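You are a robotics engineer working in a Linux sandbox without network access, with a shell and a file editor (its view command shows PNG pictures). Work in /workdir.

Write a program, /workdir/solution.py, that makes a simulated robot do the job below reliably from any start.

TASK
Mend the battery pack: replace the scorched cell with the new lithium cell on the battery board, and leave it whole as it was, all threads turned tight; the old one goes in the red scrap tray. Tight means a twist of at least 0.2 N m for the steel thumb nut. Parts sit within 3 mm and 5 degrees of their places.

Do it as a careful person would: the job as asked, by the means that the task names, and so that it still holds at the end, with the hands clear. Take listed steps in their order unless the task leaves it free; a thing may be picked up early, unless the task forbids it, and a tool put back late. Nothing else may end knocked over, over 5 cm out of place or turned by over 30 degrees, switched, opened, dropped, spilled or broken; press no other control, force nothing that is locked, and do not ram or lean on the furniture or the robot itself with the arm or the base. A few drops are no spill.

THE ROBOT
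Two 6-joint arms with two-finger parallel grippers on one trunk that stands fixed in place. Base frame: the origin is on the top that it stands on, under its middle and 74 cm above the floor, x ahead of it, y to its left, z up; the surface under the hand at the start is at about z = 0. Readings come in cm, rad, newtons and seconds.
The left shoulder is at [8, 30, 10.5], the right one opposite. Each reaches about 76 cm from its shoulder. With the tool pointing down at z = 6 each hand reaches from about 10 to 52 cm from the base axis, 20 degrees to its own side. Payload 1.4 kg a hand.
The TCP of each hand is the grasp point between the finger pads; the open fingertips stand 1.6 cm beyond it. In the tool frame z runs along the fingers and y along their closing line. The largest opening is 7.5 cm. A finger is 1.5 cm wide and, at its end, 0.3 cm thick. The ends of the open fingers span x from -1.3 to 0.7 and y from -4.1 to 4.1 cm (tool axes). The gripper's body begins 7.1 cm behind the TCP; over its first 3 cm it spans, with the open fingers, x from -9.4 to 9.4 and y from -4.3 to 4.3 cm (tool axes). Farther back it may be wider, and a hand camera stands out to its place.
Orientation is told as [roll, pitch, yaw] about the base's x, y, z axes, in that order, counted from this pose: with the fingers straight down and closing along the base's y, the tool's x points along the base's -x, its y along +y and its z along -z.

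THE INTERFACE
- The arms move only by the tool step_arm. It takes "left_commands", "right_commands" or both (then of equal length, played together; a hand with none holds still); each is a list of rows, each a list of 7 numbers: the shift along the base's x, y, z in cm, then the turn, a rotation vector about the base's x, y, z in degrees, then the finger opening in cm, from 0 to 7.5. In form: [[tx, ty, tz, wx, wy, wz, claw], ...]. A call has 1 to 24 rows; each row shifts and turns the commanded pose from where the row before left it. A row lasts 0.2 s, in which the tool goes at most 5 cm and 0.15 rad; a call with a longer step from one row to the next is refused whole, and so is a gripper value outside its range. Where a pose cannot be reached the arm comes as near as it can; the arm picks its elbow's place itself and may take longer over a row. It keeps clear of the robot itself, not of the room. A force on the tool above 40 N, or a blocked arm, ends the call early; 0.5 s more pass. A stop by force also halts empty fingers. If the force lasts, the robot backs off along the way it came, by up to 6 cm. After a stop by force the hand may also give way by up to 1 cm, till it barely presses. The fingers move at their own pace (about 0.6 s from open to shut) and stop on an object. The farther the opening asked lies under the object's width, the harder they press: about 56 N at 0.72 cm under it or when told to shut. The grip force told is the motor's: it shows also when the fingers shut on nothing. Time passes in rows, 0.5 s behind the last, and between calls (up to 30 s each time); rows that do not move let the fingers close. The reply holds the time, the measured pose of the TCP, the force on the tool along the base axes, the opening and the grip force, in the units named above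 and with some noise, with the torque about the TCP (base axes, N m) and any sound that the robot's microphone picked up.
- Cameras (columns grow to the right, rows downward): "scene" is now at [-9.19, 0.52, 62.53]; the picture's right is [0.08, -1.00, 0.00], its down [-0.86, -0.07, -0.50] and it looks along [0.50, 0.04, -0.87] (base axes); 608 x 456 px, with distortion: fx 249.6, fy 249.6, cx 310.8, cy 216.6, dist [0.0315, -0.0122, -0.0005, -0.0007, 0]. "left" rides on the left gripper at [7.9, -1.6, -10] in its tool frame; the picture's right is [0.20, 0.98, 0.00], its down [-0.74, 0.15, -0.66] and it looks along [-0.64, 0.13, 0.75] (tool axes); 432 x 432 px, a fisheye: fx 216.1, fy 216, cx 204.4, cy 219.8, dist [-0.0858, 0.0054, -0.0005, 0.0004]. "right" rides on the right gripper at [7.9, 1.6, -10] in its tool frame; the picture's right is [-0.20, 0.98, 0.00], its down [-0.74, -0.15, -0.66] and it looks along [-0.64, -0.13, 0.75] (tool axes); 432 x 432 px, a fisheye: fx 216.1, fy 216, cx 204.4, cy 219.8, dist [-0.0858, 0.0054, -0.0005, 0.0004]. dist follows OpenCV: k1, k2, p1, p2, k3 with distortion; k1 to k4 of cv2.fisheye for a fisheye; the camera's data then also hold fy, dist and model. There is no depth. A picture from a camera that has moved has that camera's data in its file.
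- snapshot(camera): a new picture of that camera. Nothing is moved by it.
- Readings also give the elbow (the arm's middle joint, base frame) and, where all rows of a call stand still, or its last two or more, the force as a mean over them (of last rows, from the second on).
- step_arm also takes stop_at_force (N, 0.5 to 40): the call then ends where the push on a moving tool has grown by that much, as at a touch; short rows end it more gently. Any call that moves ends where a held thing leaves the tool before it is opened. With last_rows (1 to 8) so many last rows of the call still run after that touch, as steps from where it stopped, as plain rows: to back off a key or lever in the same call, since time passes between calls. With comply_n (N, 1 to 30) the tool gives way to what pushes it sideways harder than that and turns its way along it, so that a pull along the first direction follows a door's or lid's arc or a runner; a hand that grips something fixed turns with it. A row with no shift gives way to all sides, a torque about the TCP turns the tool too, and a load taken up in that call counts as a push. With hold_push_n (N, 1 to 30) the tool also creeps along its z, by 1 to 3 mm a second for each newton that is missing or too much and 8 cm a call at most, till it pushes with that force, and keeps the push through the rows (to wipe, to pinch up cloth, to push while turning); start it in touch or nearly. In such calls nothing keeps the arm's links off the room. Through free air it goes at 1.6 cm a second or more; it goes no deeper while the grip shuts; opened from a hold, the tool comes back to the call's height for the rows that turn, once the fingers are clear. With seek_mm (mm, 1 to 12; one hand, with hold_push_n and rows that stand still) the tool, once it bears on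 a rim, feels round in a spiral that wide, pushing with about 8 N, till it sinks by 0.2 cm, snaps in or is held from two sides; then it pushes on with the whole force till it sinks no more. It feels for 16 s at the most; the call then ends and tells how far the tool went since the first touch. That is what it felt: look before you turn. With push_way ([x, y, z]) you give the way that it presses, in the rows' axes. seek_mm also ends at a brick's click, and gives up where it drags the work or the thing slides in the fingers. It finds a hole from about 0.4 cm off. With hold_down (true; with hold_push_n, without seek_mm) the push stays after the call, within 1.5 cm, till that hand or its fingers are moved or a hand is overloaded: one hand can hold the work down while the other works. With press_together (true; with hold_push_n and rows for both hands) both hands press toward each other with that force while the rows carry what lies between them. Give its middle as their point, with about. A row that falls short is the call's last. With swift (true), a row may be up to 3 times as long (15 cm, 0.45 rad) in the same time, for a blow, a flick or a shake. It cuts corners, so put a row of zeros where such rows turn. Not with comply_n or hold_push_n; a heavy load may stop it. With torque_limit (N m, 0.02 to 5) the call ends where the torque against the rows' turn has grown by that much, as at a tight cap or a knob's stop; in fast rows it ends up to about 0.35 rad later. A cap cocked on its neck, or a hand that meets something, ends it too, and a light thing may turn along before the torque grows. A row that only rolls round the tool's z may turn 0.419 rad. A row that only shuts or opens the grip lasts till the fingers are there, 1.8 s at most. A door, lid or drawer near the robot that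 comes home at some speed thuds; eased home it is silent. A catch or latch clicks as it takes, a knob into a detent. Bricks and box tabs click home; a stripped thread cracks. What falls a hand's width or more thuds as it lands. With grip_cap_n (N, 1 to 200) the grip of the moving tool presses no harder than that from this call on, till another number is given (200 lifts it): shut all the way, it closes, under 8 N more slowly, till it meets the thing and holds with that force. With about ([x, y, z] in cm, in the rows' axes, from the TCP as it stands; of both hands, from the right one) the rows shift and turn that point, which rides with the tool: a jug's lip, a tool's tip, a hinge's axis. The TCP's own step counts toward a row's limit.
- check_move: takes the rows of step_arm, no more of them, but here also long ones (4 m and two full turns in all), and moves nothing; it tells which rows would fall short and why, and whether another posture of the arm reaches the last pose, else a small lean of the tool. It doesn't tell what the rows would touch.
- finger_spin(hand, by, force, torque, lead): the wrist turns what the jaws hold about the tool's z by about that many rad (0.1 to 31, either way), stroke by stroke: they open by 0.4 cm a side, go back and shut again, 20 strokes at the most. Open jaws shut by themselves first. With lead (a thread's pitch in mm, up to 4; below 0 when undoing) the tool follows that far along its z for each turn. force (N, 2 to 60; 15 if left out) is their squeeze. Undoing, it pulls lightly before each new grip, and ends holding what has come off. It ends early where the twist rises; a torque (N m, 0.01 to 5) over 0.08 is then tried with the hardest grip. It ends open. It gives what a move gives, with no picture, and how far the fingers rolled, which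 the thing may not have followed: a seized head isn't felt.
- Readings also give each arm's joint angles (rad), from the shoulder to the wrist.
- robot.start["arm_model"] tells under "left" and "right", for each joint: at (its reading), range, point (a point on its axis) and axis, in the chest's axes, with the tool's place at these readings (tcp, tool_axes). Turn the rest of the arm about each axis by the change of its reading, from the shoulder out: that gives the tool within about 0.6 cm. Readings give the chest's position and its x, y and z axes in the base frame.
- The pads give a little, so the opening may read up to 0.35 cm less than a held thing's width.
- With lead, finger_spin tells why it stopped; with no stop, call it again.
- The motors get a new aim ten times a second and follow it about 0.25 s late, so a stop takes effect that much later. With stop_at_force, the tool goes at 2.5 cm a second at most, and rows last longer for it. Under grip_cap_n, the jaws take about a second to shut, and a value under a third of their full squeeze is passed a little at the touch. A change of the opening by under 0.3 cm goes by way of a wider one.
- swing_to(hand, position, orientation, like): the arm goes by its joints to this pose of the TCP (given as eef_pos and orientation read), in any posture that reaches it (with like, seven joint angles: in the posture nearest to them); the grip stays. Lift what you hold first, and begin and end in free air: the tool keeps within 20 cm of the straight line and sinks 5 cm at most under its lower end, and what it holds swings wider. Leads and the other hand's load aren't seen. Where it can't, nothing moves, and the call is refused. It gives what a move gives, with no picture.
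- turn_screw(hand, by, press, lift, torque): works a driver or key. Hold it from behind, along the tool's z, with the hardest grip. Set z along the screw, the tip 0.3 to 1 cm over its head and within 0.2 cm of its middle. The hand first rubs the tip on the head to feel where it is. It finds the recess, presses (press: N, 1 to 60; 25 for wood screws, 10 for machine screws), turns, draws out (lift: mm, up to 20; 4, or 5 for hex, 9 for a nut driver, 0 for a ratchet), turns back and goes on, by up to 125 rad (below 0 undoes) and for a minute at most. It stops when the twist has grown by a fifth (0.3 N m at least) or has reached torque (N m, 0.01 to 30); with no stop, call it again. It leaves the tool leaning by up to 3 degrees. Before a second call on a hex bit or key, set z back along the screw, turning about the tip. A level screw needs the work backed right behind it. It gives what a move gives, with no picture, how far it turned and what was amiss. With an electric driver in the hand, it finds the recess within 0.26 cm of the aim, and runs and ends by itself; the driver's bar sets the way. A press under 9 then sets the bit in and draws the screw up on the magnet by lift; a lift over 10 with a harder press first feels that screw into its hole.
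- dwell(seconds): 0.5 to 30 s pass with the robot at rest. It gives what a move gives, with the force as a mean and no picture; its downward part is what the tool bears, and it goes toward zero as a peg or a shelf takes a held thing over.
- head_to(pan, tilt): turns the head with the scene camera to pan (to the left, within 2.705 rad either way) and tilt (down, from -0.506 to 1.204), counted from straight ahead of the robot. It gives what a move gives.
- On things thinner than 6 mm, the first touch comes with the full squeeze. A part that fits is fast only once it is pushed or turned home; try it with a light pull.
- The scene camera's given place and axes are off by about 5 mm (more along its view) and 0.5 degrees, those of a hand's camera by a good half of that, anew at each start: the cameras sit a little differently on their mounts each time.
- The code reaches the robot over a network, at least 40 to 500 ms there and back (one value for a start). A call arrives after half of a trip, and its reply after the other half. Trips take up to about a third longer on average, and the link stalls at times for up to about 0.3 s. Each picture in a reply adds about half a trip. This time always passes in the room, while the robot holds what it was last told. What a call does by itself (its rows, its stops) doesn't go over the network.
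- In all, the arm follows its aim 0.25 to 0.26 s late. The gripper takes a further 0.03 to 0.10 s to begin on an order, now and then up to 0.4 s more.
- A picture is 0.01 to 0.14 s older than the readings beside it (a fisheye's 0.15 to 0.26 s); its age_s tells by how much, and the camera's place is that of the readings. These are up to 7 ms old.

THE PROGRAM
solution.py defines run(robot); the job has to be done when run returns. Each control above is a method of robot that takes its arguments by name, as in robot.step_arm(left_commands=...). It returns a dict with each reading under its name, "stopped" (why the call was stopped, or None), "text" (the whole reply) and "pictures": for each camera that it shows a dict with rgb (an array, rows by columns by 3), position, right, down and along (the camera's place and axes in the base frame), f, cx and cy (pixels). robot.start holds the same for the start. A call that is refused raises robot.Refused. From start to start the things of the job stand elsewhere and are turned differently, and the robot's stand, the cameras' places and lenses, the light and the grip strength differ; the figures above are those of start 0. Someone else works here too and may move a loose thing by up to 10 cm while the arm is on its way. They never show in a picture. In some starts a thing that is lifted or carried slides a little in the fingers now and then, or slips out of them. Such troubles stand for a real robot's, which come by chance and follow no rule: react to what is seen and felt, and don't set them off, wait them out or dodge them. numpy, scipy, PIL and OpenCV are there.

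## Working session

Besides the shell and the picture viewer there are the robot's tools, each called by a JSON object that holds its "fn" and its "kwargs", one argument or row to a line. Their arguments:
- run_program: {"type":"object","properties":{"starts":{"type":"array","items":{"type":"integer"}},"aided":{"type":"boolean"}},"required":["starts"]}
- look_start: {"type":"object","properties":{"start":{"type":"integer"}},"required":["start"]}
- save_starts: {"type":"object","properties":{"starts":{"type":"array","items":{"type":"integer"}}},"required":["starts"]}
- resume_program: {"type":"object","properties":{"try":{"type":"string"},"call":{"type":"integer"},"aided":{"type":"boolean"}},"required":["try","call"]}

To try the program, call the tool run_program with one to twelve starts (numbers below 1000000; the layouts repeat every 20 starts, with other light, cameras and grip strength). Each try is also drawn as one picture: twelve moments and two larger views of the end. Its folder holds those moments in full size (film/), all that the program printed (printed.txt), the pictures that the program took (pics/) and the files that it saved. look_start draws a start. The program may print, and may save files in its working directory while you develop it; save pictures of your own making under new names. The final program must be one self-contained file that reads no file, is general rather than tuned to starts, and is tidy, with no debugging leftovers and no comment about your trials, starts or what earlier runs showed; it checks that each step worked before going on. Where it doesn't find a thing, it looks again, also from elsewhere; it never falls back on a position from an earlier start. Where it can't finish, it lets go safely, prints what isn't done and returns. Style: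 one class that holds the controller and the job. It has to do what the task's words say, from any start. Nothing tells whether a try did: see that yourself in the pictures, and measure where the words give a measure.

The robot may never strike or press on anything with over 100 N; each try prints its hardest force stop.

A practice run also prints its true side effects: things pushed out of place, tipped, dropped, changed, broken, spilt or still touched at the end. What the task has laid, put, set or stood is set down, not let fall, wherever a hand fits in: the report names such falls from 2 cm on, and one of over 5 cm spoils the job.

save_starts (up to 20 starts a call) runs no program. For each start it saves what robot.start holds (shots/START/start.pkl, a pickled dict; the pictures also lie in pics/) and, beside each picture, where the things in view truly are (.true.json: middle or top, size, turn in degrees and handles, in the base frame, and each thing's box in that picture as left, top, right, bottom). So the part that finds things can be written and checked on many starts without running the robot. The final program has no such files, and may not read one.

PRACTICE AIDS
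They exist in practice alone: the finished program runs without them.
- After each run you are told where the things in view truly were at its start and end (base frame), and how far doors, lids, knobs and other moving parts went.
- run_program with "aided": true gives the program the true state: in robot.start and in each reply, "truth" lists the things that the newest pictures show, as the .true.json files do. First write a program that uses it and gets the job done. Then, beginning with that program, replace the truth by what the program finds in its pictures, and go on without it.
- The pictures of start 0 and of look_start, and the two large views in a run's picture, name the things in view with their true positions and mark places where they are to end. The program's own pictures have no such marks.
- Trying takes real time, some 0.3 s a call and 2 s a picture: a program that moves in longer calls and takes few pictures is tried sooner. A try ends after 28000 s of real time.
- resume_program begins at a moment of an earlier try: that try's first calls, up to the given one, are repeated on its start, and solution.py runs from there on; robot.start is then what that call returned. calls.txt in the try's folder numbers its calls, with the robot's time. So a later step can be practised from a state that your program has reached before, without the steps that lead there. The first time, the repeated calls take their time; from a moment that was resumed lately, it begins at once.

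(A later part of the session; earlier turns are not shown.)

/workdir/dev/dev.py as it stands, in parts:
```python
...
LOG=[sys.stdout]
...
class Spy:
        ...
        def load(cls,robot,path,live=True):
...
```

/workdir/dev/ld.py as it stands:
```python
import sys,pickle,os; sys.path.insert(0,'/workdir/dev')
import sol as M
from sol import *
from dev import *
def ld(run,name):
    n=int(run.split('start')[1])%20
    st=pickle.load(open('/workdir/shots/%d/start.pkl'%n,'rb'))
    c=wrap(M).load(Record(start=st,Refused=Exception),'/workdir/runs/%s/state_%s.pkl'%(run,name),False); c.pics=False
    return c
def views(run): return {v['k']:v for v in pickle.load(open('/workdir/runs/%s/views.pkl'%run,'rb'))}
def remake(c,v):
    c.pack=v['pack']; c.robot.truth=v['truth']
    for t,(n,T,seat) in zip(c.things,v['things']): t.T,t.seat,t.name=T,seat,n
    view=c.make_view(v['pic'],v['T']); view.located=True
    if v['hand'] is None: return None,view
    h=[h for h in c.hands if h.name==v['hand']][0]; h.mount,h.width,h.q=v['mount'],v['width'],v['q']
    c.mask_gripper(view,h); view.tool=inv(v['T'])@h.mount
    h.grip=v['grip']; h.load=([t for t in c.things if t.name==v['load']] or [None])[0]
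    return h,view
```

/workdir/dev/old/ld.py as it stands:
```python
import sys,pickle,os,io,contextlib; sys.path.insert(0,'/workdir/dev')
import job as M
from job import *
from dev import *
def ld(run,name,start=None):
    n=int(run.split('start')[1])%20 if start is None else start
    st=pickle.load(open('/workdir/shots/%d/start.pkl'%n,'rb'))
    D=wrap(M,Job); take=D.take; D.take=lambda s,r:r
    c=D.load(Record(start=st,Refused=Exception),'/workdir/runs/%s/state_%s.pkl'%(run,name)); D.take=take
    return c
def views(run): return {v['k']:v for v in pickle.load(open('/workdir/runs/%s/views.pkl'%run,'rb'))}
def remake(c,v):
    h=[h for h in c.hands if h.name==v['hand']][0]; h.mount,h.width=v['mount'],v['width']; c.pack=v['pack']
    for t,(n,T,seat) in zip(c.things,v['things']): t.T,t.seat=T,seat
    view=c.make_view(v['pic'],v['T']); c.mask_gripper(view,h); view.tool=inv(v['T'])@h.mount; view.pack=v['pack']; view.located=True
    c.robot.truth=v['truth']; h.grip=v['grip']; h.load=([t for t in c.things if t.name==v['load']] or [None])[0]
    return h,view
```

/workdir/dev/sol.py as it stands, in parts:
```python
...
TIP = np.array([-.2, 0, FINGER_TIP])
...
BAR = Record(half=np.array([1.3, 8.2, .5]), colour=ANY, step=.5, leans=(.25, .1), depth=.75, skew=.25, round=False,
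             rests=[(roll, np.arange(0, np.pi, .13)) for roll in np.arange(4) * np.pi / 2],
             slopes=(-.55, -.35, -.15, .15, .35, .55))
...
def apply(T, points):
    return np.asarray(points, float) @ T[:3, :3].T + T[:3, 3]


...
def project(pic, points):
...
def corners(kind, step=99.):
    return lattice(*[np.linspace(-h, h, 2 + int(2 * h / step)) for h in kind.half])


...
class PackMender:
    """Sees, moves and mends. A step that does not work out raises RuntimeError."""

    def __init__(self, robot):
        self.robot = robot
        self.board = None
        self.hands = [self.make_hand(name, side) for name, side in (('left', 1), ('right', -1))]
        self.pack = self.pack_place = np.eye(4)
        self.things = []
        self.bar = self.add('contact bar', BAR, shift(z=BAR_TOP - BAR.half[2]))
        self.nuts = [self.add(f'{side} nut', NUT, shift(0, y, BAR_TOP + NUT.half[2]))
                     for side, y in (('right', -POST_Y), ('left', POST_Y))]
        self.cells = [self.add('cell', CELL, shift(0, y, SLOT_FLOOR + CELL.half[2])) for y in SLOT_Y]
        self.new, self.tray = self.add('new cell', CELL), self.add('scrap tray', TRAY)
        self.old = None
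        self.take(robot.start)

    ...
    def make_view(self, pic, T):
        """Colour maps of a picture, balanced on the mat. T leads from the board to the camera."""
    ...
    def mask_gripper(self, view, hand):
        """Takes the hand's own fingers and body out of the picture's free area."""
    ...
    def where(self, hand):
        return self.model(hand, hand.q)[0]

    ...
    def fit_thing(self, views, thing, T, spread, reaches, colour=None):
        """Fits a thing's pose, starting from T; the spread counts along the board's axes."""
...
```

```bash
cd /workdir; grep -n "DROP\|TROUBLE\|PICK\|SET\|SOUGHT\|HAND\|DRAG\|SHOVE\|TIP\|STEP\|hold" runs/031_start85/log.txt | sed -n '/insert_contactbar/,$p' | sed -E 's/\[ +/[/g; s/ +\]/]/g; s/ +/ /g; s/RuntimeError//; s/contact bar/bar/g' | cut -c1-190 | head -75
```

```text
206:STEP insert_contactbar # 380 t 684.2
207:PICK bar right lean 0.25 side 0.00 yaw 90 claw 5.0 [10.38 -1.55 1.5] tilt [0. 0.] yaw 0.2
215: hold 123 bar False [(125, 0.67), (157, 0.84), (156, 0.83)] d [-0.01 -0.06 0.27] [0.2 -0.4 -0.2] [10.26 -1.52 3.94] tilt [1.1 0.] yaw 0.3 ERR [0.36 0.18 -0.36] true yaw 0.0 tilt 2
216:DROPPING bar at [3.95 -1.05 14.36]
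217:DROP at row 5 of 11
219:TROUBLE insert_contactbar ('the bar slipped out of the fingers') # 398 t 708.9
221:STEP insert_contactbar # 403 t 716.9
226:SOUGHT bar [7.77 -0.33 1.6] tilt [3.5 0.3] FLIP yaw -178.5 ERR [-0.03 -0.03 0.1] true yaw 2.0 tilt 180 in 22
227:PICK bar right lean 0.25 side 0.00 yaw 92 claw 5.0 [7.77 -0.33 1.6] tilt [3.5 0.3] FLIP yaw -178.5
235: hold 137 bar True [(104, 0.71), (110, 0.75), (111, 0.76)] d [0. 0. 0.] [0. 0. 0.] [7.85 -0.48 3.89] tilt [-1.5 -1.7] FLIP yaw -178.2 ERR [0.45 -0.18 -0.01] true yaw 2.0 tilt 178
236:HANDOVER right [7.84 -0.48 3.91] tilt [-1.5 -1.6] FLIP yaw -178.1
237:HANDED right [-6.24 9.79 24.86] tilt [-0.7 55.3] FLIP yaw -179.6 F [array([2.3, -1.1, 0.9]), array([0.9, 1.1, -0.1])]
239:SET bar [10.5 -3. 1.5] tilt [0. 0.] FLIP yaw -180.0
241: hold 139 bar True [(113, 0.77), (114, 0.78), (113, 0.77)] d [0. 0. 0.] [0. 0. 0.] [10.22 -2.69 3.5] tilt [0.3 0.] FLIP yaw 179.4 ERR [0.32 -0.09 -0.1] true yaw -1.0 tilt 179
244:PICK bar right lean 0.25 side 0.00 yaw 91 claw 5.0 [10.38 -2.79 1.5] tilt [0. -0.] FLIP yaw -179.2
252: hold 148 bar False [(108, 0.72), (133, 0.89), (132, 0.89)] d [-0.12 -0.05 0.2] [0.4 -0.3 -0.2] [10.38 -2.9 4.47] tilt [0.5 0.5] FLIP yaw -179.3 ERR [0.28 -0.2 -0.23] true yaw 0.0 tilt 1
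253:HANDOVER right [10.39 -2.87 4.48] tilt [0.5 0.5] FLIP yaw -179.3
254:HANDED right [-6.18 9.8 25.54] tilt [0.2 55.6] FLIP yaw 179.8 F [array([1. , 0. , 0.1]), array([0.1, -0.8, -1.4])]
256:SET bar [10.5 -3. 1.5] tilt [0. 0.] FLIP yaw -180.0
258: hold 150 bar True [(133, 0.89), (133, 0.89), (131, 0.88)] d [0. 0. 0.] [0. 0. 0.] [10.19 -3.05 3.49] tilt [0.3 -0.3] FLIP yaw -179.6 ERR [0.39 -0.25 -0.31] true yaw 0.0 tilt 179
261:PICK bar right lean 0.25 side 0.00 yaw 90 claw 5.0 [10.18 -3.23 1.5] tilt [0. 0.] FLIP yaw -179.7
269: hold 159 bar True [(135, 0.91), (135, 0.91), (135, 0.91)] d [0. 0. 0.] [0. 0. 0.] [9.94 -3.05 4.47] tilt [0.5 0.3] FLIP yaw -179.7 ERR [0.24 -0.15 -0.23] true yaw 0.0 tilt 180
270:HANDOVER right [9.97 -3.02 4.48] tilt [0.5 0.4] FLIP yaw -179.7
271:HANDED right [-6.14 9.84 25.6] tilt [-0. 55.7] FLIP yaw 179.9 F [array([1. , -1.1, 1.1]), array([0.3, -0.2, -1.2])]
273:SET bar [10.5 -1.5 1.5] tilt [0. 0.] FLIP yaw -180.0
275: hold 161 bar True [(133, 0.89), (133, 0.89), (130, 0.87)] d [0. 0. 0.] [0. 0. 0.] [10.33 -1.47 3.09] tilt [-0. 0.4] FLIP yaw -180.0 ERR [0.33 -0.17 -0.31] true yaw 0.0 tilt 179
278:PICK bar right lean 0.25 side 0.00 yaw 90 claw 5.0 [10.27 -1.66 1.5] tilt [0. 0.] FLIP yaw -180.0
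286: hold 170 bar False [(103, 0.7), (123, 0.84), (128, 0.87)] d [-0.21 -0.07 0.33] [0.2 -0.5 -0.2] [10.1 -1.42 3.85] tilt [-0. 0.3] FLIP yaw -179.9 ERR [0.4 0.08 -0.25] true yaw 0.0 tilt 17
287:HANDOVER right [10.09 -1.42 3.88] tilt [0. 0.3] FLIP yaw -179.9
288:HANDED right [-6.02 9.86 25.68] tilt [-0. 55.7] FLIP yaw -180.0 F [array([0.8, -0.4, -0.2]), array([0.1, -1. , -2.2])]
290:SET bar [10.5 -3. 1.5] tilt [0. 0.] FLIP yaw 180.0
292: hold 172 bar False [(27, 0.18), (114, 0.75), (115, 0.76)] d [0.26 -0.07 0.56] [0.2 0.7 -0.2] [10.55 -3.1 2.9] tilt [0.1 -0.7] FLIP yaw -179.5 ERR [0.35 0.1 -0.5] true yaw 0.0 tilt 178
295:PICK bar right lean 0.25 side 0.00 yaw 90 claw 5.0 [10.31 -3.54 1.5] tilt [0. 0.] FLIP yaw 179.9
303: hold 181 bar True [(127, 0.85), (135, 0.91), (135, 0.91)] d [0. 0. 0.] [0. 0. 0.] [10.06 -3.17 4.22] tilt [0.6 -0.2] FLIP yaw -180.0 ERR [0.26 -0.27 -0.18] true yaw 0.0 tilt 180
304:HANDOVER right [10.08 -3.13 4.23] tilt [0.6 -0.2] FLIP yaw -180.0
305:HANDED right [-5.75 10.24 25.07] tilt [-0.2 55.4] FLIP yaw 179.9 F [array([1.2, -1. , 0.6]), array([-1.8, -1. , -0.6])]
307:SET bar [10.5 -1.5 1.5] tilt [0. -0.] FLIP yaw -180.0
309: hold 183 bar False [(73, 0.49), (132, 0.88), (134, 0.89)] d [0.11 -0.02 0.21] [0.1 0.1 -0.2] [10.5 -1.34 3.67] tilt [0.9 0.6] FLIP yaw -179.5 ERR [0.3 -0.14 -0.23] true yaw 0.0 tilt 179
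312:PICK bar right lean 0.25 side 0.00 yaw 90 claw 5.0 [10.44 -1.57 1.5] tilt [0. -0.] FLIP yaw -179.6
320: hold 192 bar False [(108, 0.72), (128, 0.86), (133, 0.89)] d [-0.21 -0.06 0.31] [0.1 -0.5 -0.2] [10.39 -1.18 3.84] tilt [0.2 0.4] FLIP yaw -179.7 ERR [0.39 0.02 -0.26] true yaw 0.0 tilt
321:HANDOVER right [10.42 -1.24 3.89] tilt [0.3 0.4] FLIP yaw -179.8
322:HANDED right [-5.7 9.92 25.67] tilt [0.5 55.7] FLIP yaw 179.6 F [array([0.6, -0.7, 0.3]), array([-0.2, -0.8, -0.6])]
324:SET bar [10.5 -3. 1.5] tilt [0. 0.] FLIP yaw -180.0
326: hold 194 bar True [(135, 0.91), (136, 0.91), (134, 0.9)] d [0. 0. 0.] [0. 0. 0.] [10.41 -3.3 3.17] tilt [-0.2 -0.3] FLIP yaw -179.8 ERR [0.41 -0.2 -0.23] true yaw 0.0 tilt 178
329:PICK bar right lean 0.25 side 0.00 yaw 90 claw 5.0 [10.41 -3.45 1.5] tilt [-0. -0.] FLIP yaw -179.8
337: hold 203 bar True [(112, 0.76), (134, 0.91), (133, 0.9)] d [0. 0. 0.] [0. 0. 0.] [9.97 -3.55 4.58] tilt [0.2 -0.3] FLIP yaw -179.9 ERR [0.27 -0.35 -0.12] true yaw 0.0 tilt 180
338:HANDOVER right [9.98 -3.54 4.59] tilt [0.2 -0.3] FLIP yaw -179.9
339:HANDED right [-5.74 9.87 24.76] tilt [-0.6 55.3] FLIP yaw -179.8 F [array([2.3, -1.2, 0.]), array([-1. , -1.2, -1.9])]
341:SET bar [10.5 -1.5 1.5] tilt [0. -0.] FLIP yaw 180.0
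343: hold 205 bar True [(108, 0.73), (130, 0.88), (129, 0.88)] d [0. 0. 0.] [0. 0. 0.] [10.34 -1.46 3.48] tilt [0.2 0.] FLIP yaw -180.0 ERR [0.24 -0.36 -0.12] true yaw 0.0 tilt 180
345:TROUBLE insert_contactbar ('the bar slipped out of the fingers') # 637 t 1152.5
347:STEP insert_contactbar # 642 t 1161.5
352:SOUGHT bar [10.25 -1.04 1.5] tilt [0. 0.] FLIP yaw -180.0 ERR [0.05 -0.04 -0.] true yaw 0.0 tilt 180 in 21
353:PICK bar right lean 0.25 side 0.00 yaw 90 claw 5.0 [10.25 -1.04 1.5] tilt [0. 0.] FLIP yaw -180.0
361:TROUBLE insert_contactbar ('the bar slipped out of the fingers') # 662 t 1213.1
363:STEP insert_contactbar # 667 t 1222.0
368:SOUGHT bar [10.22 -0.92 1.5] tilt [0. -0.] FLIP yaw 179.6 ERR [0.02 -0.02 0.] true yaw 0.0 tilt 180 in 22
369:PICK bar right lean 0.25 side 0.00 yaw 90 claw 5.0 [10.22 -0.92 1.5] tilt [0. -0.] FLIP yaw 179.6
377: hold 231 bar True [(106, 0.72), (124, 0.84), (125, 0.84)] d [0. 0. 0.] [0. 0. 0.] [10.49 -1.12 4.26] tilt [-0.3 -0.2] FLIP yaw -179.9 ERR [0.29 -0.22 -0.04] true yaw 0.0 tilt 179
378:HANDOVER right [10.5 -1.17 4.29] tilt [-0.3 -0.3] FLIP yaw 180.0
379:HANDED right [-6.08 9.4 25.45] tilt [0.2 55.5] FLIP yaw 179.9 F [array([0.6, -1.3, 0.3]), array([0.1, 0. , -1.1])]
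381:SET bar [10.5 -3. 1.5] tilt [0. -0.] FLIP yaw -180.0
383: hold 233 bar False [(81, 0.54), (119, 0.8), (122, 0.82)] d [0.04 -0.03 0.34] [-0.2 1.1 0.5] [10.36 -2.66 2.62] tilt [-0.5 -1.2] FLIP yaw -180.0 ERR [0.36 0.04 -0.18] true yaw 0.0 tilt 1
386:PICK bar right lean 0.25 side 0.00 yaw 90 claw 5.0 [10.25 -3.18 1.5] tilt [0. -0.] FLIP yaw -179.6
394: hold 242 bar True [(124, 0.84), (133, 0.9), (131, 0.89)] d [0. 0. 0.] [0. 0. 0.] [10.28 -3.2 4.36] tilt [-0.5 -0.4] FLIP yaw -179.8 ERR [0.28 -0.2 -0.24] true yaw 0.0 tilt 179
395:HANDOVER right [10.32 -3.18 4.37] tilt [-0.5 -0.4] FLIP yaw -179.9
396:HANDED right [-5.95 9.99 24.98] tilt [0.2 55.4] FLIP yaw 179.6 F [array([2.1, -1.1, -0.1]), array([-1.3, -1.1, -0.8])]
398:SET bar [10.5 -1.5 1.5] tilt [0. 0.] FLIP yaw -180.0
400: hold 244 bar False [(53, 0.36), (131, 0.89), (131, 0.89)] d [0.2 -0.01 0.18] [0.2 -0.2 -0.3] [10.84 -1.4 3.76] tilt [1.1 1.1] FLIP yaw -179.7 ERR [0.34 -0.1 -0.24] true yaw 0.0 tilt 179
403:PICK bar right lean 0.25 side 0.00 yaw 90 claw 5.0 [10.39 -1.85 1.5] tilt [-0. -0.] FLIP yaw 179.6
411: hold 253 bar True [(129, 0.88), (128, 0.88), (127, 0.87)] d [0. 0. 0.] [0. 0. 0.] [10.77 -1.36 4.52] tilt [0.1 0.1] FLIP yaw 179.1 ERR [0.27 -0.16 -0.28] true yaw -1.0 tilt 179
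412:HANDOVER right [10.77 -1.33 4.55] tilt [0.1 0.1] FLIP yaw 179.0
413:HANDED right [-6.19 9.92 25.95] tilt [-0.1 55.6] FLIP yaw -180.0 F [array([1.1, -0.8, 0.1]), array([0.6, -1.1, -0.5])]
415:SET bar [10.5 -3. 1.5] tilt [0. -0.] FLIP yaw 180.0
417: hold 255 bar True [(128, 0.88), (124, 0.85), (123, 0.84)] d [0. 0. 0.] [0. 0. 0.] [10.28 -2.83 3.13] tilt [0.1 0.1] FLIP yaw -179.8 ERR [0.38 -0.23 -0.27] true yaw 0.0 tilt 179
```

```bash
cd /workdir; grep -h "HAND" runs/030_start*/log.txt | cut -c1-150; sed -n 235,240p runs/031_start85/log.txt | cut -c1-250; grep -n "" runs/031_start85/calls.txt | sed -n 428,450p | cut -c1-260; ls runs/031_start85/pics | sed -n 1,400p | awk -F_ '$1>=60 && $1<=100' | grep png | tr '\n' ' '
```

```text
HANDOVER right [10.43 -1.83  4.58] tilt [0.8 0.4] yaw -0.1
HANDED right [-5.44  4.55 24.55] tilt [  0.1 -55.4] yaw 0.1 F [array([ 1. , -0.7, -0.5]), array([2.4, 0.9, 0.3])]
HANDOVER left [12.2  25.46  4.09] tilt [-0.9 -0. ] yaw 0.1
HANDED left [ 0.11 -3.89 24.95] tilt [-0.1 55.4] yaw 0.2 F [array([-1.2,  0.9, -1.7]), array([1.2, 1.2, 0.6])]
HANDOVER right [13.43 11.95  4.29] tilt [0.  0.2] yaw -0.2
HANDED right [-0.53 13.66 24.89] tilt [  0.2 -55.4] yaw 0.1 F [array([ 1.9, -1. ,  0.6]), array([0.7, 1.3, 0.2])]
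HANDOVER right [ -7.52 -12.08   9.52] tilt [-0.7 -0.3] yaw -0.4
HANDED right [ 0.86  8.07 25.19] tilt [ -0.4 -55.5] yaw -0.3 F [array([ 1.5, -0.4,  0. ]), array([-1.8, -0.8, -1. ])]
HANDOVER left [11.88 19.62  4.33] tilt [-0.2 -0.3] yaw -0.0
HANDED left [-4.76 -3.35 24.73] tilt [-1.1 55.5] yaw 1.3 F [array([-1.5,  0.5, -0.8]), array([1.1, 0.8, 0.5])]
HANDOVER right [10.77 -1.47  3.75] tilt [ 0.1 -0.3] yaw 0.1
HANDED right [-6.17 10.18 25.56] tilt [ -0.7 -55.6] yaw -0.5 F [array([ 0.5, -0.8,  0.1]), array([ 0.9, -0.1, -1.8])]
   hold 137 contact bar True [(104, 0.71), (110, 0.75), (111, 0.76)] d [0. 0. 0.] [0. 0. 0.] [ 7.85 -0.48  3.89] tilt [-1.5 -1.7] FLIP yaw -178.2 ERR [ 0.45 -0.18 -0.01] true yaw 2.0 tilt 178
HANDOVER right [ 7.84 -0.48  3.91] tilt [-1.5 -1.6] FLIP yaw -178.1
HANDED right [-6.24  9.79 24.86] tilt [-0.7 55.3] FLIP yaw -179.6 F [array([ 2.3, -1.1,  0.9]), array([ 0.9,  1.1, -0.1])]
    ERR [-0.04 -0.01 -0.04] true yaw -4.0 tilt 104
SET contact bar [10.5 -3.   1.5] tilt [0. 0.] FLIP yaw -180.0
 look 138 r 205 0.66 182/288  d 0.23 off [-0.02  0.04 -0.04] [-0.1 -0.2 -0.3] pack [0.82 0.07] 1.8 TCP [10.31 -3.17  4.79] tilt [ -0.4 -14.5] yaw 89.7 w 2.52 # 438 t 802.6
428:428 785.7 s step_arm
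429:429 787.2 s step_arm
430:430 789.3 s step_arm
431:431 789.6 s snapshot
432:432 789.9 s snapshot
433:433 790.2 s snapshot
434:434 795.5 s step_arm
435:435 795.9 s check_move
436:436 801.5 s step_arm
437:437 802.6 s step_arm
438:438 802.9 s snapshot
439:439 805.6 s step_arm
440:440 807.0 s step_arm
441:441 809.0 s step_arm
442:442 809.2 s snapshot
443:443 810.2 s check_move
444:444 812.1 s step_arm
445:445 813.7 s step_arm
446:446 813.9 s snapshot
447:447 816.6 s step_arm
448:448 816.9 s snapshot
449:449 819.7 s step_arm
450:450 820.9 s step_arm
063_right.png 075_right.png 088_right.png 100_right.png 
```

```bash
cd /workdir; grep -H "HANDOVER\|HANDED" runs/02[0-9]_start*/log.txt | cut -c1-130 | head -20; ls runs/031_start85/pics | grep png | tr '\n' ' '; ls runs/031_start85/film; grep -n "def hand_over" -A22 dev/sol_028.py
```

```text
000_left.png 000_right.png 000_scene.png 001_scene.png 002_scene.png 006_left.png 011_right.png 013_scene.png 015_right.png 018_right.png 029_right.png 041_right.png 050_right.png 063_right.png 075_right.png 088_right.png 100_right.png 109_right.png 119_right.png 128_right.png 134_right.png 139_right.png 142_right.png 144_right.png 148_right.png 153_right.png 156_right.png 159_right.png 172_right.png 181_right.png 190_right.png 201_right.png 210_right.png 220_right.png 227_right.png 237_right.png 246_right.png 255_right.png 262_right.png 268_right.png 270_right.png 272_right.png 276_right.png 280_right.png 285_right.png 287_right.png 290_right.png 292_right.png 294_right.png 297_right.png 301_right.png 307_left.png 309_left.png 316_left.png 318_left.png 322_left.png 330_scene.png 333_right.png 337_left.png 339_scene.png 342_right.png 345_right.png 348_right.png 353_left.png 355_left.png 360_left.png 364_left.png 367_left.png 369_left.png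 373_left.png 378_right.png 380_right.png 383_right.png 387_right.png 391_right.png 394_right.png 396_right.png 398_right.png 409_right.png 411_right.png 417_right.png 419_right.png 426_right.png 431_right.png 433_right.png 439_right.png 443_right.png 450_scene.png 451_scene.png 454_right.png 458_left.png 463_right.png 465_right.png 468_right.png 471_right.png 479_left.png 480_right.png 481_scene.png 486_right.png 490_right.png 494_right.png 496_right.png 501_right.png 504_right.png 514_left.png 515_right.png 516_scene.png 521_right.png 525_right.png 529_right.png 531_right.png 536_right.png 539_right.png 548_left.png 549_right.png 550_scene.png 555_right.png 559_right.png 563_right.png 565_right.png 569_right.png 572_right.png 581_left.png 582_right.png 583_scene.png 588_right.png 592_right.png 596_right.png 598_right.png 605_right.png 608_right.png 618_left.png 619_right.png 620_scene.png 624_right.png 628_right.png 632_right.png 634_right.png 638_right.png 641_right.png 650_left.png 651_right.png 652_scene.png 657_right.png 661_right.png 665_right.png 667_right.png 670_right.png 673_right.png 682_left.png 683_right.png 684_scene.png 688_right.png 695_scene.png 696_scene.png 699_right.png 703_left.png 707_right.png 709_right.png 713_right.png 720_scene.png 721_scene.png 724_right.png 728_left.png 732_right.png 734_right.png 737_right.png 740_right.png 749_left.png 750_right.png 751_scene.png 756_right.png 760_right.png 764_right.png 766_right.png 771_right.png 774_right.png 783_left.png 784_right.png 785_scene.png 789_right.png 793_right.png 797_right.png 799_right.png 805_right.png 808_right.png 815_left.png 816_right.png 817_scene.png 822_right.png 826_right.png 830_right.png 832_right.png 837_right.png 845_scene.png 846_scene.png 849_right.png 852_right.png 854_right.png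 857_right.png 860_right.png 868_left.png 869_right.png 870_scene.png 875_right.png 879_right.png 883_right.png 885_right.png 889_right.png 897_scene.png 898_scene.png 901_right.png 905_left.png 909_right.png 911_right.png 915_right.png 918_right.png 926_left.png 927_right.png 928_scene.png 933_scene.png 934_scene.png 935_scene.png 936_scene.png 937_scene.png 00_0s.png
01_96s.png
02_192s.png
03_488s.png
04_702s.png
05_907s.png
06_1081s.png
07_1295s.png
08_1462s.png
09_1572s.png
10_1669s.png
11_1677s.png
```

```bash
cd /workdir; python3 - <<'P'
import cv2,numpy as np
d='runs/031_start85/pics/'
ims=[cv2.imread(d+n+'.png') for n in ('479_left','480_right','481_scene')]
ims[2]=cv2.resize(ims[2][60:400,130:490],(648,648)); ims[:2]=[cv2.resize(i,(648,648)) for i in ims[:2]]
cv2.imwrite('v/m.png',np.hstack(ims))
import pickle
mv=pickle.load(open('runs/031_start85/moves.pkl','rb'))
np.set_printoptions(precision=2,suppress=True,linewidth=200)
for m in mv:
    if 418<=m['n']<=431: print(m['n'],m['hand'],m['caller'],len(m['aims']),m['q'],m['aims'][-1]-m['q'],m['F'])
P
sed -n 415,431p runs/031_start85/calls.txt; cat runs/031_start85/pics/479_left.json | head -50 | tr -d '\n ' | cut -c1-600
```

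```text
418 right follow 6 [ 0.57  0.48  1.58  0.94  1.37 -1.04] [ 0.01  0.02  0.01 -0.02  0.01  0.01] [ 0.2 -0.4  0. ]
419 right rest 2 [ 0.57  0.48  1.58  0.94  1.37 -1.04] [ 0.01  0.    0.   -0.    0.    0.  ] [-0.4  0.2  0.8]
421 right follow 7 [ 0.58  0.48  1.52  1.01  1.38 -1.04] [ 0.01 -0.03 -0.01  0.01  0.01  0.01] [ 0.  -0.6 -2.3]
422 right follow 3 [ 0.57  0.48  1.49  1.06  1.37 -1.04] [ 0.   -0.02 -0.03  0.02 -0.01 -0.  ] [ 1.   0.4 -2.1]
424 right follow 5 [ 0.57  0.5   1.2   1.33  1.36 -1.05] [-0.    0.02 -0.01  0.03 -0.01 -0.01] [-3.4 -0.5 -2.1]
425 right follow 23 [ 0.6  -0.37  2.41 -0.46  0.59 -0.02] [ 0.01 -0.02  0.02 -0.03 -0.01  0.01] [1.4 0.5 0.1]
426 left follow 21 [ 0.26 -0.56  2.61 -0.5   0.27  0.01] [ 0.01  0.    0.01 -0.02 -0.01  0.01] [0.6 0.2 0. ]
427 left follow 11 [ 0.57 -0.4   2.6  -0.68  0.57  0.01] [ 0.01  0.01 -0.02 -0.01  0.01  0.01] [-1.1  1.3 -0.4]
428 left rest 2 [ 0.57 -0.4   2.6  -0.67  0.57  0.01] [ 0.   -0.   -0.   -0.   -0.    0.01] [ 0.7 -0.2 -0.7]
429 left rest 1 [ 0.57 -0.4   2.6  -0.67  0.57  0.01] [ 0.   -0.01 -0.   -0.    0.    0.01] [ 1.5  0.  -1. ]
430 left follow 7 [ 0.27 -0.56  2.69 -0.63  0.27  0.02] [-0.01 -0.01  0.    0.04 -0.01 -0.01] [ 2.3 -1.1  0.9]
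415 758.2 s snapshot
416 760.9 s step_arm
417 761.2 s snapshot
418 763.8 s step_arm
419 765.0 s step_arm
420 765.2 s snapshot
421 767.6 s step_arm
422 768.9 s step_arm
423 769.1 s snapshot
424 771.2 s step_arm
425 776.6 s step_arm
426 781.6 s step_arm
427 784.6 s step_arm
428 785.7 s step_arm
429 787.2 s step_arm
430 789.3 s step_arm
431 789.6 s snapshot
{"position":[23.46,17.97,13.15],"right":[0.9873,-0.0111,-0.1581],"down":[0.125,0.668,0.7336],"along":[0.0975,-0.7441,0.661],"f":216.1,"cx":204.4,"cy":219.8,"fy":216.0,"dist":[-0.0858,0.0054,-0.0005,0.0004],"model":"fisheye","age_s":0.214}
```

View /workdir/v/m.png

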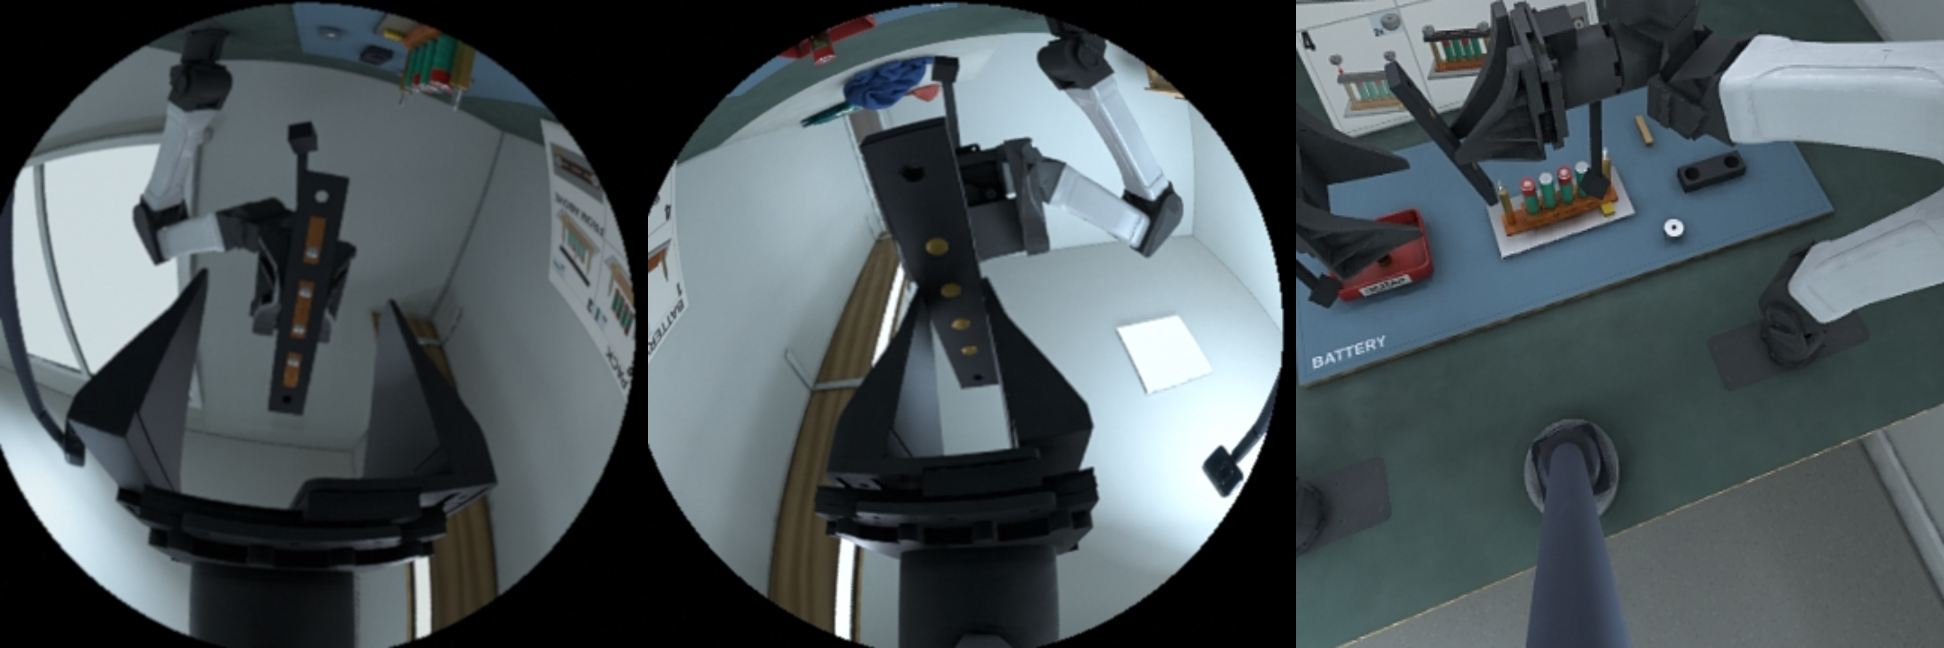

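```bash
cd /workdir/dev; cat > t82.py <<'P'
from ld import *
import json
LOG[0]=open(os.devnull,'w')
run='031_start85'; c=ld(run,'t2'); V=views(run)
mv={m['n']:m for m in pickle.load(open('/workdir/runs/%s/moves.pkl'%run,'rb'))}
L,R=c.hands
v=V[136]; print(v['load'],v['n'])
grip=v['grip']; R.q=mv[425]['q']; bar=c.where(R)@grip; print('bar',bar.round(2))
tips=apply(bar,[0,-4.5*np.sign(bar[2,1]),-.9]); print('tips',tips)
for n in (426,427,428,430):
    L.q=mv[n]['q']; T=c.where(L); print(n,'tip',apply(T,TIP),'in bar',apply(inv(bar)@T,TIP),'z',T[:3,2],'y',T[:3,1])
print(L.limits)
pic=json.load(open('/workdir/runs/%s/pics/479_left.json'%run)); pic['rgb']=cv2.imread('/workdir/runs/%s/pics/479_left.png'%run)[:,:,::-1]
view=c.make_view(pic,L.mount@inv(c.where(L)))
im=cv2.resize(pic['rgb'][:,:,::-1],None,fx=2,fy=2)
for u in project(pic,apply(view.T@bar,corners(BAR,1.))): cv2.circle(im,tuple((u*2).astype(int).tolist()),2,(0,255,255),-1)
cv2.imwrite('/workdir/v/m.png',im)
P
python3 t82.py
```

```text
contact bar 423
bar [[-1.    0.02 -0.01 -6.18]
 [-0.    0.26  0.97  9.76]
 [ 0.02  0.97 -0.26 24.94]
 [ 0.    0.    0.    1.  ]]
tips [-6.26  7.73 20.83]
426 tip [-5.92 14.73 22.28] in bar [-0.34 -1.27  5.49] z [ 0.   -1.   -0.01] y [ 1.    0.   -0.02]
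427 tip [-6.27  7.73 20.6 ] in bar [ 0.   -4.72 -0.84] z [-0. -1. -0.] y [ 1. -0. -0.]
428 tip [-6.31  7.73 20.66] in bar [ 0.04 -4.66 -0.86] z [-0. -1. -0.] y [ 1. -0.  0.]
430 tip [-6.62 14.66 20.96] in bar [ 0.32 -2.58  5.77] z [-0.01 -1.    0.01] y [ 1.   -0.01  0.02]
[[-2.58  3.02]
 [-1.54  2.06]
 [ 0.03  3.05]
 [-1.54  1.54]
 [ 0.03  3.11]
 [-2.06  2.06]]
```

View /workdir/v/m.png

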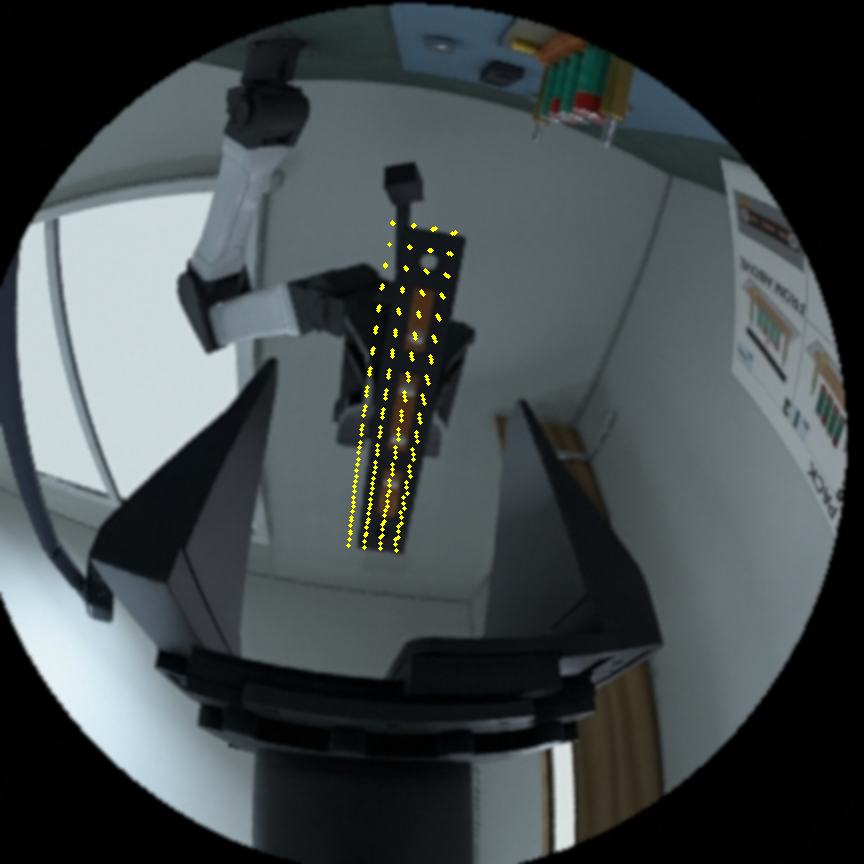

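```bash
cd /workdir/dev; cat >> t82.py <<'P'
c.mask_gripper(view,L)
for t in c.things: t.T=t.seat=None
f=c.fit_thing([view],c.bar,bar,[1,1,1,.05,.05,.05],(14,10,7,4,2,1.5)); print(f.good,f.share,gap(f.T,bar),f.doubt)
L.q=mv[428]['q']; print('tip in fitted bar',apply(inv(f.T)@c.where(L),TIP))
calls={int(l.split()[0]):float(l.split()[1]) for l in open('/workdir/runs/%s/calls.txt'%run) if l[0].isdigit()}
for n,m in mv.items():
    if m['caller']=='rest' and 300<n<520: print(n,m['hand'],len(m['aims']),round(calls[n]-calls[n-1],1),end=' | ')
P
python3 t82.py | tail -3; grep -n "" ../runs/031_start85/calls.txt | head -3; ls ../runs/031_start85 | grep -v "^d[0-9]"
```

```text
178 0.7542372881355932 [0.4  0.09 0.05 0.01 0.01 0.03] [0.01 0.05 0.03 0.01 0.   0.01]
tip in fitted bar [ 0.48 -4.74 -0.95]
316 left 2 1.2 | 327 left 1 0.9 | 338 right 2 1.2 | 378 right 1 0.9 | 392 right 2 1.4 | 399 right 1 1.0 | 400 right 1 1.5 | 419 right 2 1.2 | 428 left 2 1.1 | 429 left 1 1.5 | 440 right 1 1.4 | 452 right 2 1.2 | 462 left 2 1.2 | 463 left 1 1.5 | 474 right 1 1.5 | 486 right 2 1.2 | 495 left 2 1.3 | 496 left 1 1.4 | 507 right 1 1.5 | 518 right 2 1.4 | 1:1 0.1 s snapshot
2:2 1.3 s snapshot
3:3 3.8 s step_arm
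calls.txt
film
film.png
log.txt
moves.pkl
pics
printed.txt
solution.py
state_find_scorched.pkl
state_insert_contactbar.pkl
state_insert_newcell.pkl
state_scrap.pkl
state_t1.pkl
state_t10.pkl
state_t11.pkl
state_t12.pkl
state_t13.pkl
state_t2.pkl
state_t3.pkl
state_t4.pkl
state_t5.pkl
state_t6.pkl
state_t7.pkl
state_t8.pkl
state_t9.pkl
state_take_off_contactbar.pkl
state_take_off_leftnut.pkl
state_take_off_rightnut.pkl
state_warm_up.pkl
state_withdraw.pkl
views.pkl
```

```bash
cd /workdir; f(){ grep -n "DROP\|TROUBLE\|PICK\|SET\|SOUGHT\|HAND\|DRAG\|SHOVE\|TIP\|STEP\|hold\|  #\|above" runs/$1/log.txt | sed -n "/$2/,/$3/p" | sed -E 's/\[ +/[/g; s/ +\]/]/g; s/ +/ /g; s/RuntimeError//; s/contact bar/bar/g; s/\b0\././g' | cut -c1-185; }; f 031_start88 take_off_contactbar screw_on
```

```text
108:STEP take_off_contactbar # 241 t 481.3
109:PICK bar right lean .25 side .00 yaw 90 claw 5.0 [.32 .03 9.2] tilt [-. .] yaw .1
116: hold 54 bar True [(148, .79), (152, .81), (144, .77)] d [. . .] [. . .] [.46 .08 12.67] tilt [.2 -.1] yaw .0 ERR [.16 .08 -.03] true yaw .0 tilt 0
117:SET bar [10.5 -1.5 1.5] tilt [. .] yaw .0
118:DROPPING bar at [2.12 -.72 14.14]
119:DROP at row 3 of 13
120: #258 step_arm {} | None | heard: thud | w .01 g .0 F [-.5, .1, .8] M [-.06, .03, .0] t 506.1
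121:TROUBLE take_off_contactbar ('the bar slipped out of the fingers') # 258 t 506.1
123:STEP take_off_contactbar # 263 t 515.1
143:SOUGHT bar [5.96 -.28 1.8] tilt [12.8 -.1] yaw -.9 ERR [.06 .02 -.] true yaw -1.0 tilt 14 in 134
145:STEP scrap # 301 t 649.6
146:PICK scorched cell left lean .40 side .00 yaw -90 claw 4.2 [.41 -1.13 5.45] tilt [-. .] yaw -.2
154: hold 85 scorched cell True [(38, .68), (39, .7), (39, .66), (46, .73)] d [. . .] [. . .] [-6.42 -1.22 7.99] tilt [1. -.4] yaw -.8 ERR [-.02 .18 -.01] true yaw -90.0 tilt 1
156: hold 87 scorched cell True [(48, .86), (48, .86), (44, .72), (32, .5)] d [. . .] [. . .] [.65 23.59 9.63] tilt [-.7 .2] yaw -30.1 ERR [.05 .09 -.07] true yaw 60.0 tilt 1
159:SET scorched cell [.85 23.77 4.65] tilt [. -.] yaw -30.0
161: hold 91 scorched cell True [(44, .77), (47, .82), (41, .67), (30, .48)] d [. . .] [. . .] [.59 23.81 6.4] tilt [1. -.4] yaw -30.2 ERR [-.01 .01 -.] true yaw 60.0 tilt 1
165:STEP insert_newcell # 329 t 698.4
166:PICK new cell right lean .40 side .00 yaw 60 claw 4.2 [2.07 12.32 4.25] tilt [. .] yaw .3
174: hold 100 new cell True [(42, .72), (45, .78), (47, .81), (29, .43)] d [. . .] [. . .] [1.87 12.15 7.07] tilt [.9 .8] yaw 60.0 ERR [.07 .05 -.03] true yaw 20.0 tilt 1
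177: hold 102 new cell True [(37, .64), (43, .74), (43, .74), (36, .54)] d [. . .] [. . .] [7.02 -.98 8.3] tilt [.1 -.1] yaw 90.2 ERR [.22 .02 -.1] true yaw 51.0 tilt 0
179: hold 104 new cell True [(32, .55), (40, .69), (37, .63), (23, .34)] d [. . .] [. . .] [3.62 -1.39 8.51] tilt [-.1 -.1] yaw 90.1 ERR [.12 .11 .01] true yaw 50.0 tilt 0
181: hold 106 new cell True [(15, .65), (19, .83), (19, .83), (9, .26)] d [. . .] [. . .] [.47 -1.25 8.38] tilt [-.1 .1] yaw 89.8 ERR [.07 .05 -.02] true yaw 50.0 tilt 0
183: hold 108 new cell True [(11, .65), (16, .94), (16, .94), (5, .23)] d [. . .] [. . .] [.36 -1.14 7.01] tilt [-.5 .1] yaw 89.8 ERR [-.04 .06 .01] true yaw 50.0 tilt 0
185: above .32 xy [.06 -.02] F [-.9 -.5 .1] # 356
186: above .32 xy [.06 -.02] F [-.9 -.5 .1] # 356
188: above -.12 xy [.03 -.04] F [.2 -1.4 8.2] # 358
192:STEP insert_contactbar # 361 t 743.0
193:DRAG bar [5.96 -.28 1.8] tilt [12.8 -.1] yaw -.9 ERR [.06 .02 -.] true yaw -1.0 tilt 14
196:SHOVE [5.96 -.28 2.91] [4.99 -3.33 .] 4 True
199:SOUGHT bar [6.02 -.39 1.57] tilt [-2.6 -.1] yaw .2 ERR [.12 .01 .07] true yaw .0 tilt 0 in 6
200:DRAGGED [6.02 -.39 1.57] tilt [-2.6 -.1] yaw .2 ERR [.12 .01 .07] true yaw .0 tilt 0
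201:DRAG bar [6.02 -.39 1.57] tilt [-2.6 -.1] yaw .2 ERR [.12 .01 .07] true yaw .0 tilt 0
204: #380 step_arm {} | stopped in row 18 (right hand): the force on the tool passed its limit at 40 N (the readings are from after the stop); the commanded pose is now the measured one
205:TROUBLE insert_contactbar ('the right arm was stopped on its way') # 381 t 783.3
207:STEP insert_contactbar # 386 t 792.2
208:DRAG bar [6.02 -.39 1.57] tilt [-2.6 -.1] yaw .2 ERR [.12 .01 .07] true yaw .0 tilt 0
211:SHOVE [6.02 -.39 2.67] [4.99 -3.33 .] 4 True
214:SOUGHT bar [5.95 -.6 1.9] tilt [1.6 2.1] yaw -.9 ERR [-.15 -.1 .4] true yaw .0 tilt 0 in 6
215:DRAGGED [5.95 -.6 1.9] tilt [1.6 2.1] yaw -.9 ERR [-.15 -.1 .4] true yaw .0 tilt 0
216:DRAG bar [5.95 -.6 1.9] tilt [1.6 2.1] yaw -.9 ERR [-.15 -.1 .4] true yaw .0 tilt 0
219: #406 step_arm {} | stopped in row 18 (right hand): the force on the tool passed its limit at 40 N (the readings are from after the stop); the commanded pose is now the measured one
220:TROUBLE insert_contactbar ('the right arm was stopped on its way') # 407 t 837.5
222:STEP insert_contactbar # 412 t 846.4
223:DRAG bar [5.95 -.6 1.9] tilt [1.6 2.1] yaw -.9 ERR [-.15 -. .4] true yaw .0 tilt 0
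226:SHOVE [5.95 -.6 3.] [4.99 -3.33 .] 4 True
229:SOUGHT bar [5.81 -.88 2.42] tilt [3.6 4.2] yaw -2.0 ERR [-.39 -.28 .92] true yaw .0 tilt 0 in 5
230:DRAGGED [5.81 -.88 2.42] tilt [3.6 4.2] yaw -2.0 ERR [-.39 -.28 .92] true yaw .0 tilt 0
231:DRAG bar [5.81 -.88 2.42] tilt [3.6 4.2] yaw -2.0 ERR [-.39 -.28 .92] true yaw .0 tilt 0
234:SHOVE [5.81 -.88 3.52] [4.99 -3.33 .] 4 True
237:SOUGHT bar [5.43 -1.39 3.61] tilt [8.4 7.6] yaw -4.6 ERR [-.97 -.69 2.11] true yaw .0 tilt 0 in 6
238:DRAGGED [5.43 -1.39 3.61] tilt [8.4 7.6] yaw -4.6 ERR [-.97 -.69 2.11] true yaw .0 tilt 0
239:DRAG bar [5.43 -1.39 3.61] tilt [8.4 7.6] yaw -4.6 ERR [-.97 -.69 2.11] true yaw .0 tilt 0
242:SHOVE [5.43 -1.39 4.72] [4.99 -3.33 .] 4 True
245:SOUGHT bar [5.66 -.96 3.13] tilt [5. 9.] yaw -5.2 ERR [-.74 -.26 1.63] true yaw .0 tilt 0 in 5
246:DRAGGED [5.66 -.96 3.13] tilt [5. 9.] yaw -5.2 ERR [-.74 -.26 1.63] true yaw .0 tilt 0
247:DRAG bar [5.66 -.96 3.13] tilt [5. 9.] yaw -5.2 ERR [-.74 -.26 1.63] true yaw .0 tilt 0
250:SHOVE [5.66 -.96 4.24] [4.99 -3.33 .] 4 True
253:SOUGHT bar [10.19 -2.43 1.59] tilt [-1.9 -.6] yaw 6.9 ERR [-.01 -.03 .09] true yaw 7.0 tilt 0 in 5
254:DRAGGED [10.19 -2.43 1.59] tilt [-1.9 -.6] yaw 6.9 ERR [-.01 -.03 .09] true yaw 7.0 tilt 0
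255:PICK bar right lean .25 side .00 yaw 97 claw 5.0 [10.19 -2.43 1.59] tilt [-1.9 -.6] yaw 6.9
263: hold 138 bar False [(107, .57), (155, .82), (156, .83)] d [-.02 -.11 .41] [.4 -.4 -.3] [10.22 -2.42 3.64] tilt [1. .1] yaw 7.1 ERR [.32 .08 -.26] true yaw 7.0 tilt 2
265: hold 140 bar True [(155, .82), (153, .81), (144, .76)] d [. . .] [. . .] [.69 .06 12.9] tilt [.2 -.] yaw -.1 ERR [.19 .06 .1] true yaw .0 tilt 1
266:TROUBLE insert_contactbar ('the bar has slid in the fingers') # 476 t 973.3
268:STEP insert_contactbar # 479 t 979.5
269:SET bar [10.5 -1.5 1.5] tilt [-. .] yaw .0
271: hold 143 bar True [(158, .84), (158, .84), (158, .84)] d [. . .] [. . .] [10.5 -1.63 3.67] tilt [-.2 .1] yaw -.2 ERR [.3 .17 -.13] true yaw -1.0 tilt 1
274:PICK bar right lean .25 side .00 yaw 90 claw 5.0 [10.37 -1.77 1.5] tilt [-. -.] yaw -.2
282: hold 152 bar False [(120, .64), (161, .85), (161, .85)] d [-.03 -.08 .33] [-.2 -.7 -.2] [10.14 -1.83 4.11] tilt [1. -.2] yaw .2 ERR [.44 .17 -.29] true yaw .0 tilt 2
284: hold 154 bar True [(155, .82), (156, .83), (143, .76)] d [. . .] [. . .] [.72 -.06 13.07] tilt [.2 -.3] yaw .8 ERR [.12 .04 .07] true yaw 1.0 tilt 2
285:TROUBLE insert_contactbar ('the bar has slid in the fingers') # 505 t 1014.6
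287:STEP insert_contactbar # 508 t 1020.8
288:SET bar [10.5 -1.5 1.5] tilt [. -.] yaw .0
290: hold 157 bar True [(158, .84), (158, .84), (158, .84)] d [. . .] [. . .] [10.43 -1.56 3.39] tilt [.3 .3] yaw -.3 ERR [.33 .24 -.31] true yaw -1.0 tilt 2
293:PICK bar right lean .25 side .00 yaw 90 claw 5.0 [10.19 -1.78 1.5] tilt [-. .] yaw -.3
301: hold 166 bar False [(113, .6), (161, .86), (160, .85)] d [-.03 -.08 .33] [. -.6 -.2] [10.06 -1.73 4.25] tilt [.5 -.4] yaw -.1 ERR [.36 .17 -.35] true yaw -1.0 tilt 2
303: hold 168 bar True [(154, .82), (155, .82), (137, .72)] d [. . .] [. . .] [.76 -.08 13.02] tilt [.1 .1] yaw .2 ERR [.16 .02 .02] true yaw .0 tilt 2
304:TROUBLE insert_contactbar ('the bar has slid in the fingers') # 532 t 1053.8
306:STEP insert_contactbar # 535 t 1060.0
307:SET bar [10.5 -1.5 1.5] tilt [. .] yaw -.0
309: hold 171 bar True [(160, .85), (161, .86), (161, .86)] d [. . .] [. . .] [10.48 -1.47 3.23] tilt [.3 .6] yaw -.4 ERR [.28 .13 -.27] true yaw -1.0 tilt 2
312:PICK bar right lean .25 side .00 yaw 90 claw 5.0 [10.15 -1.76 1.5] tilt [-. -.] yaw -.0
320: hold 180 bar False [(112, .6), (157, .84), (158, .84)] d [-.02 -.08 .32] [.1 -.5 -.1] [10.04 -1.63 3.95] tilt [.6 -.3] yaw .2 ERR [.44 .17 -.35] true yaw .0 tilt 1
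322: hold 182 bar True [(150, .8), (151, .81), (140, .74)] d [. . .] [. . .] [.79 -.03 13.08] tilt [.1 -.1] yaw .4 ERR [.19 -.03 .08] true yaw .0 tilt 0
324: hold 184 bar True [(154, .82), (155, .82), (144, .76)] d [. . .] [. . .] [.35 -.02 11.34] tilt [-.3 .2] yaw .0 ERR [.05 .08 .04] true yaw .0 tilt 0
326: above 1.16 xy [.06 -.07] F [1.3 2.4 .9] # 564
327: above 1.16 xy [.06 -.07] F [1.3 2.4 .9] # 564
329: above -.06 xy [.09 -.04] F [-.5 . 9.8] # 566
333:STEP screw_on_rightnut # 569 t 1108.1
```

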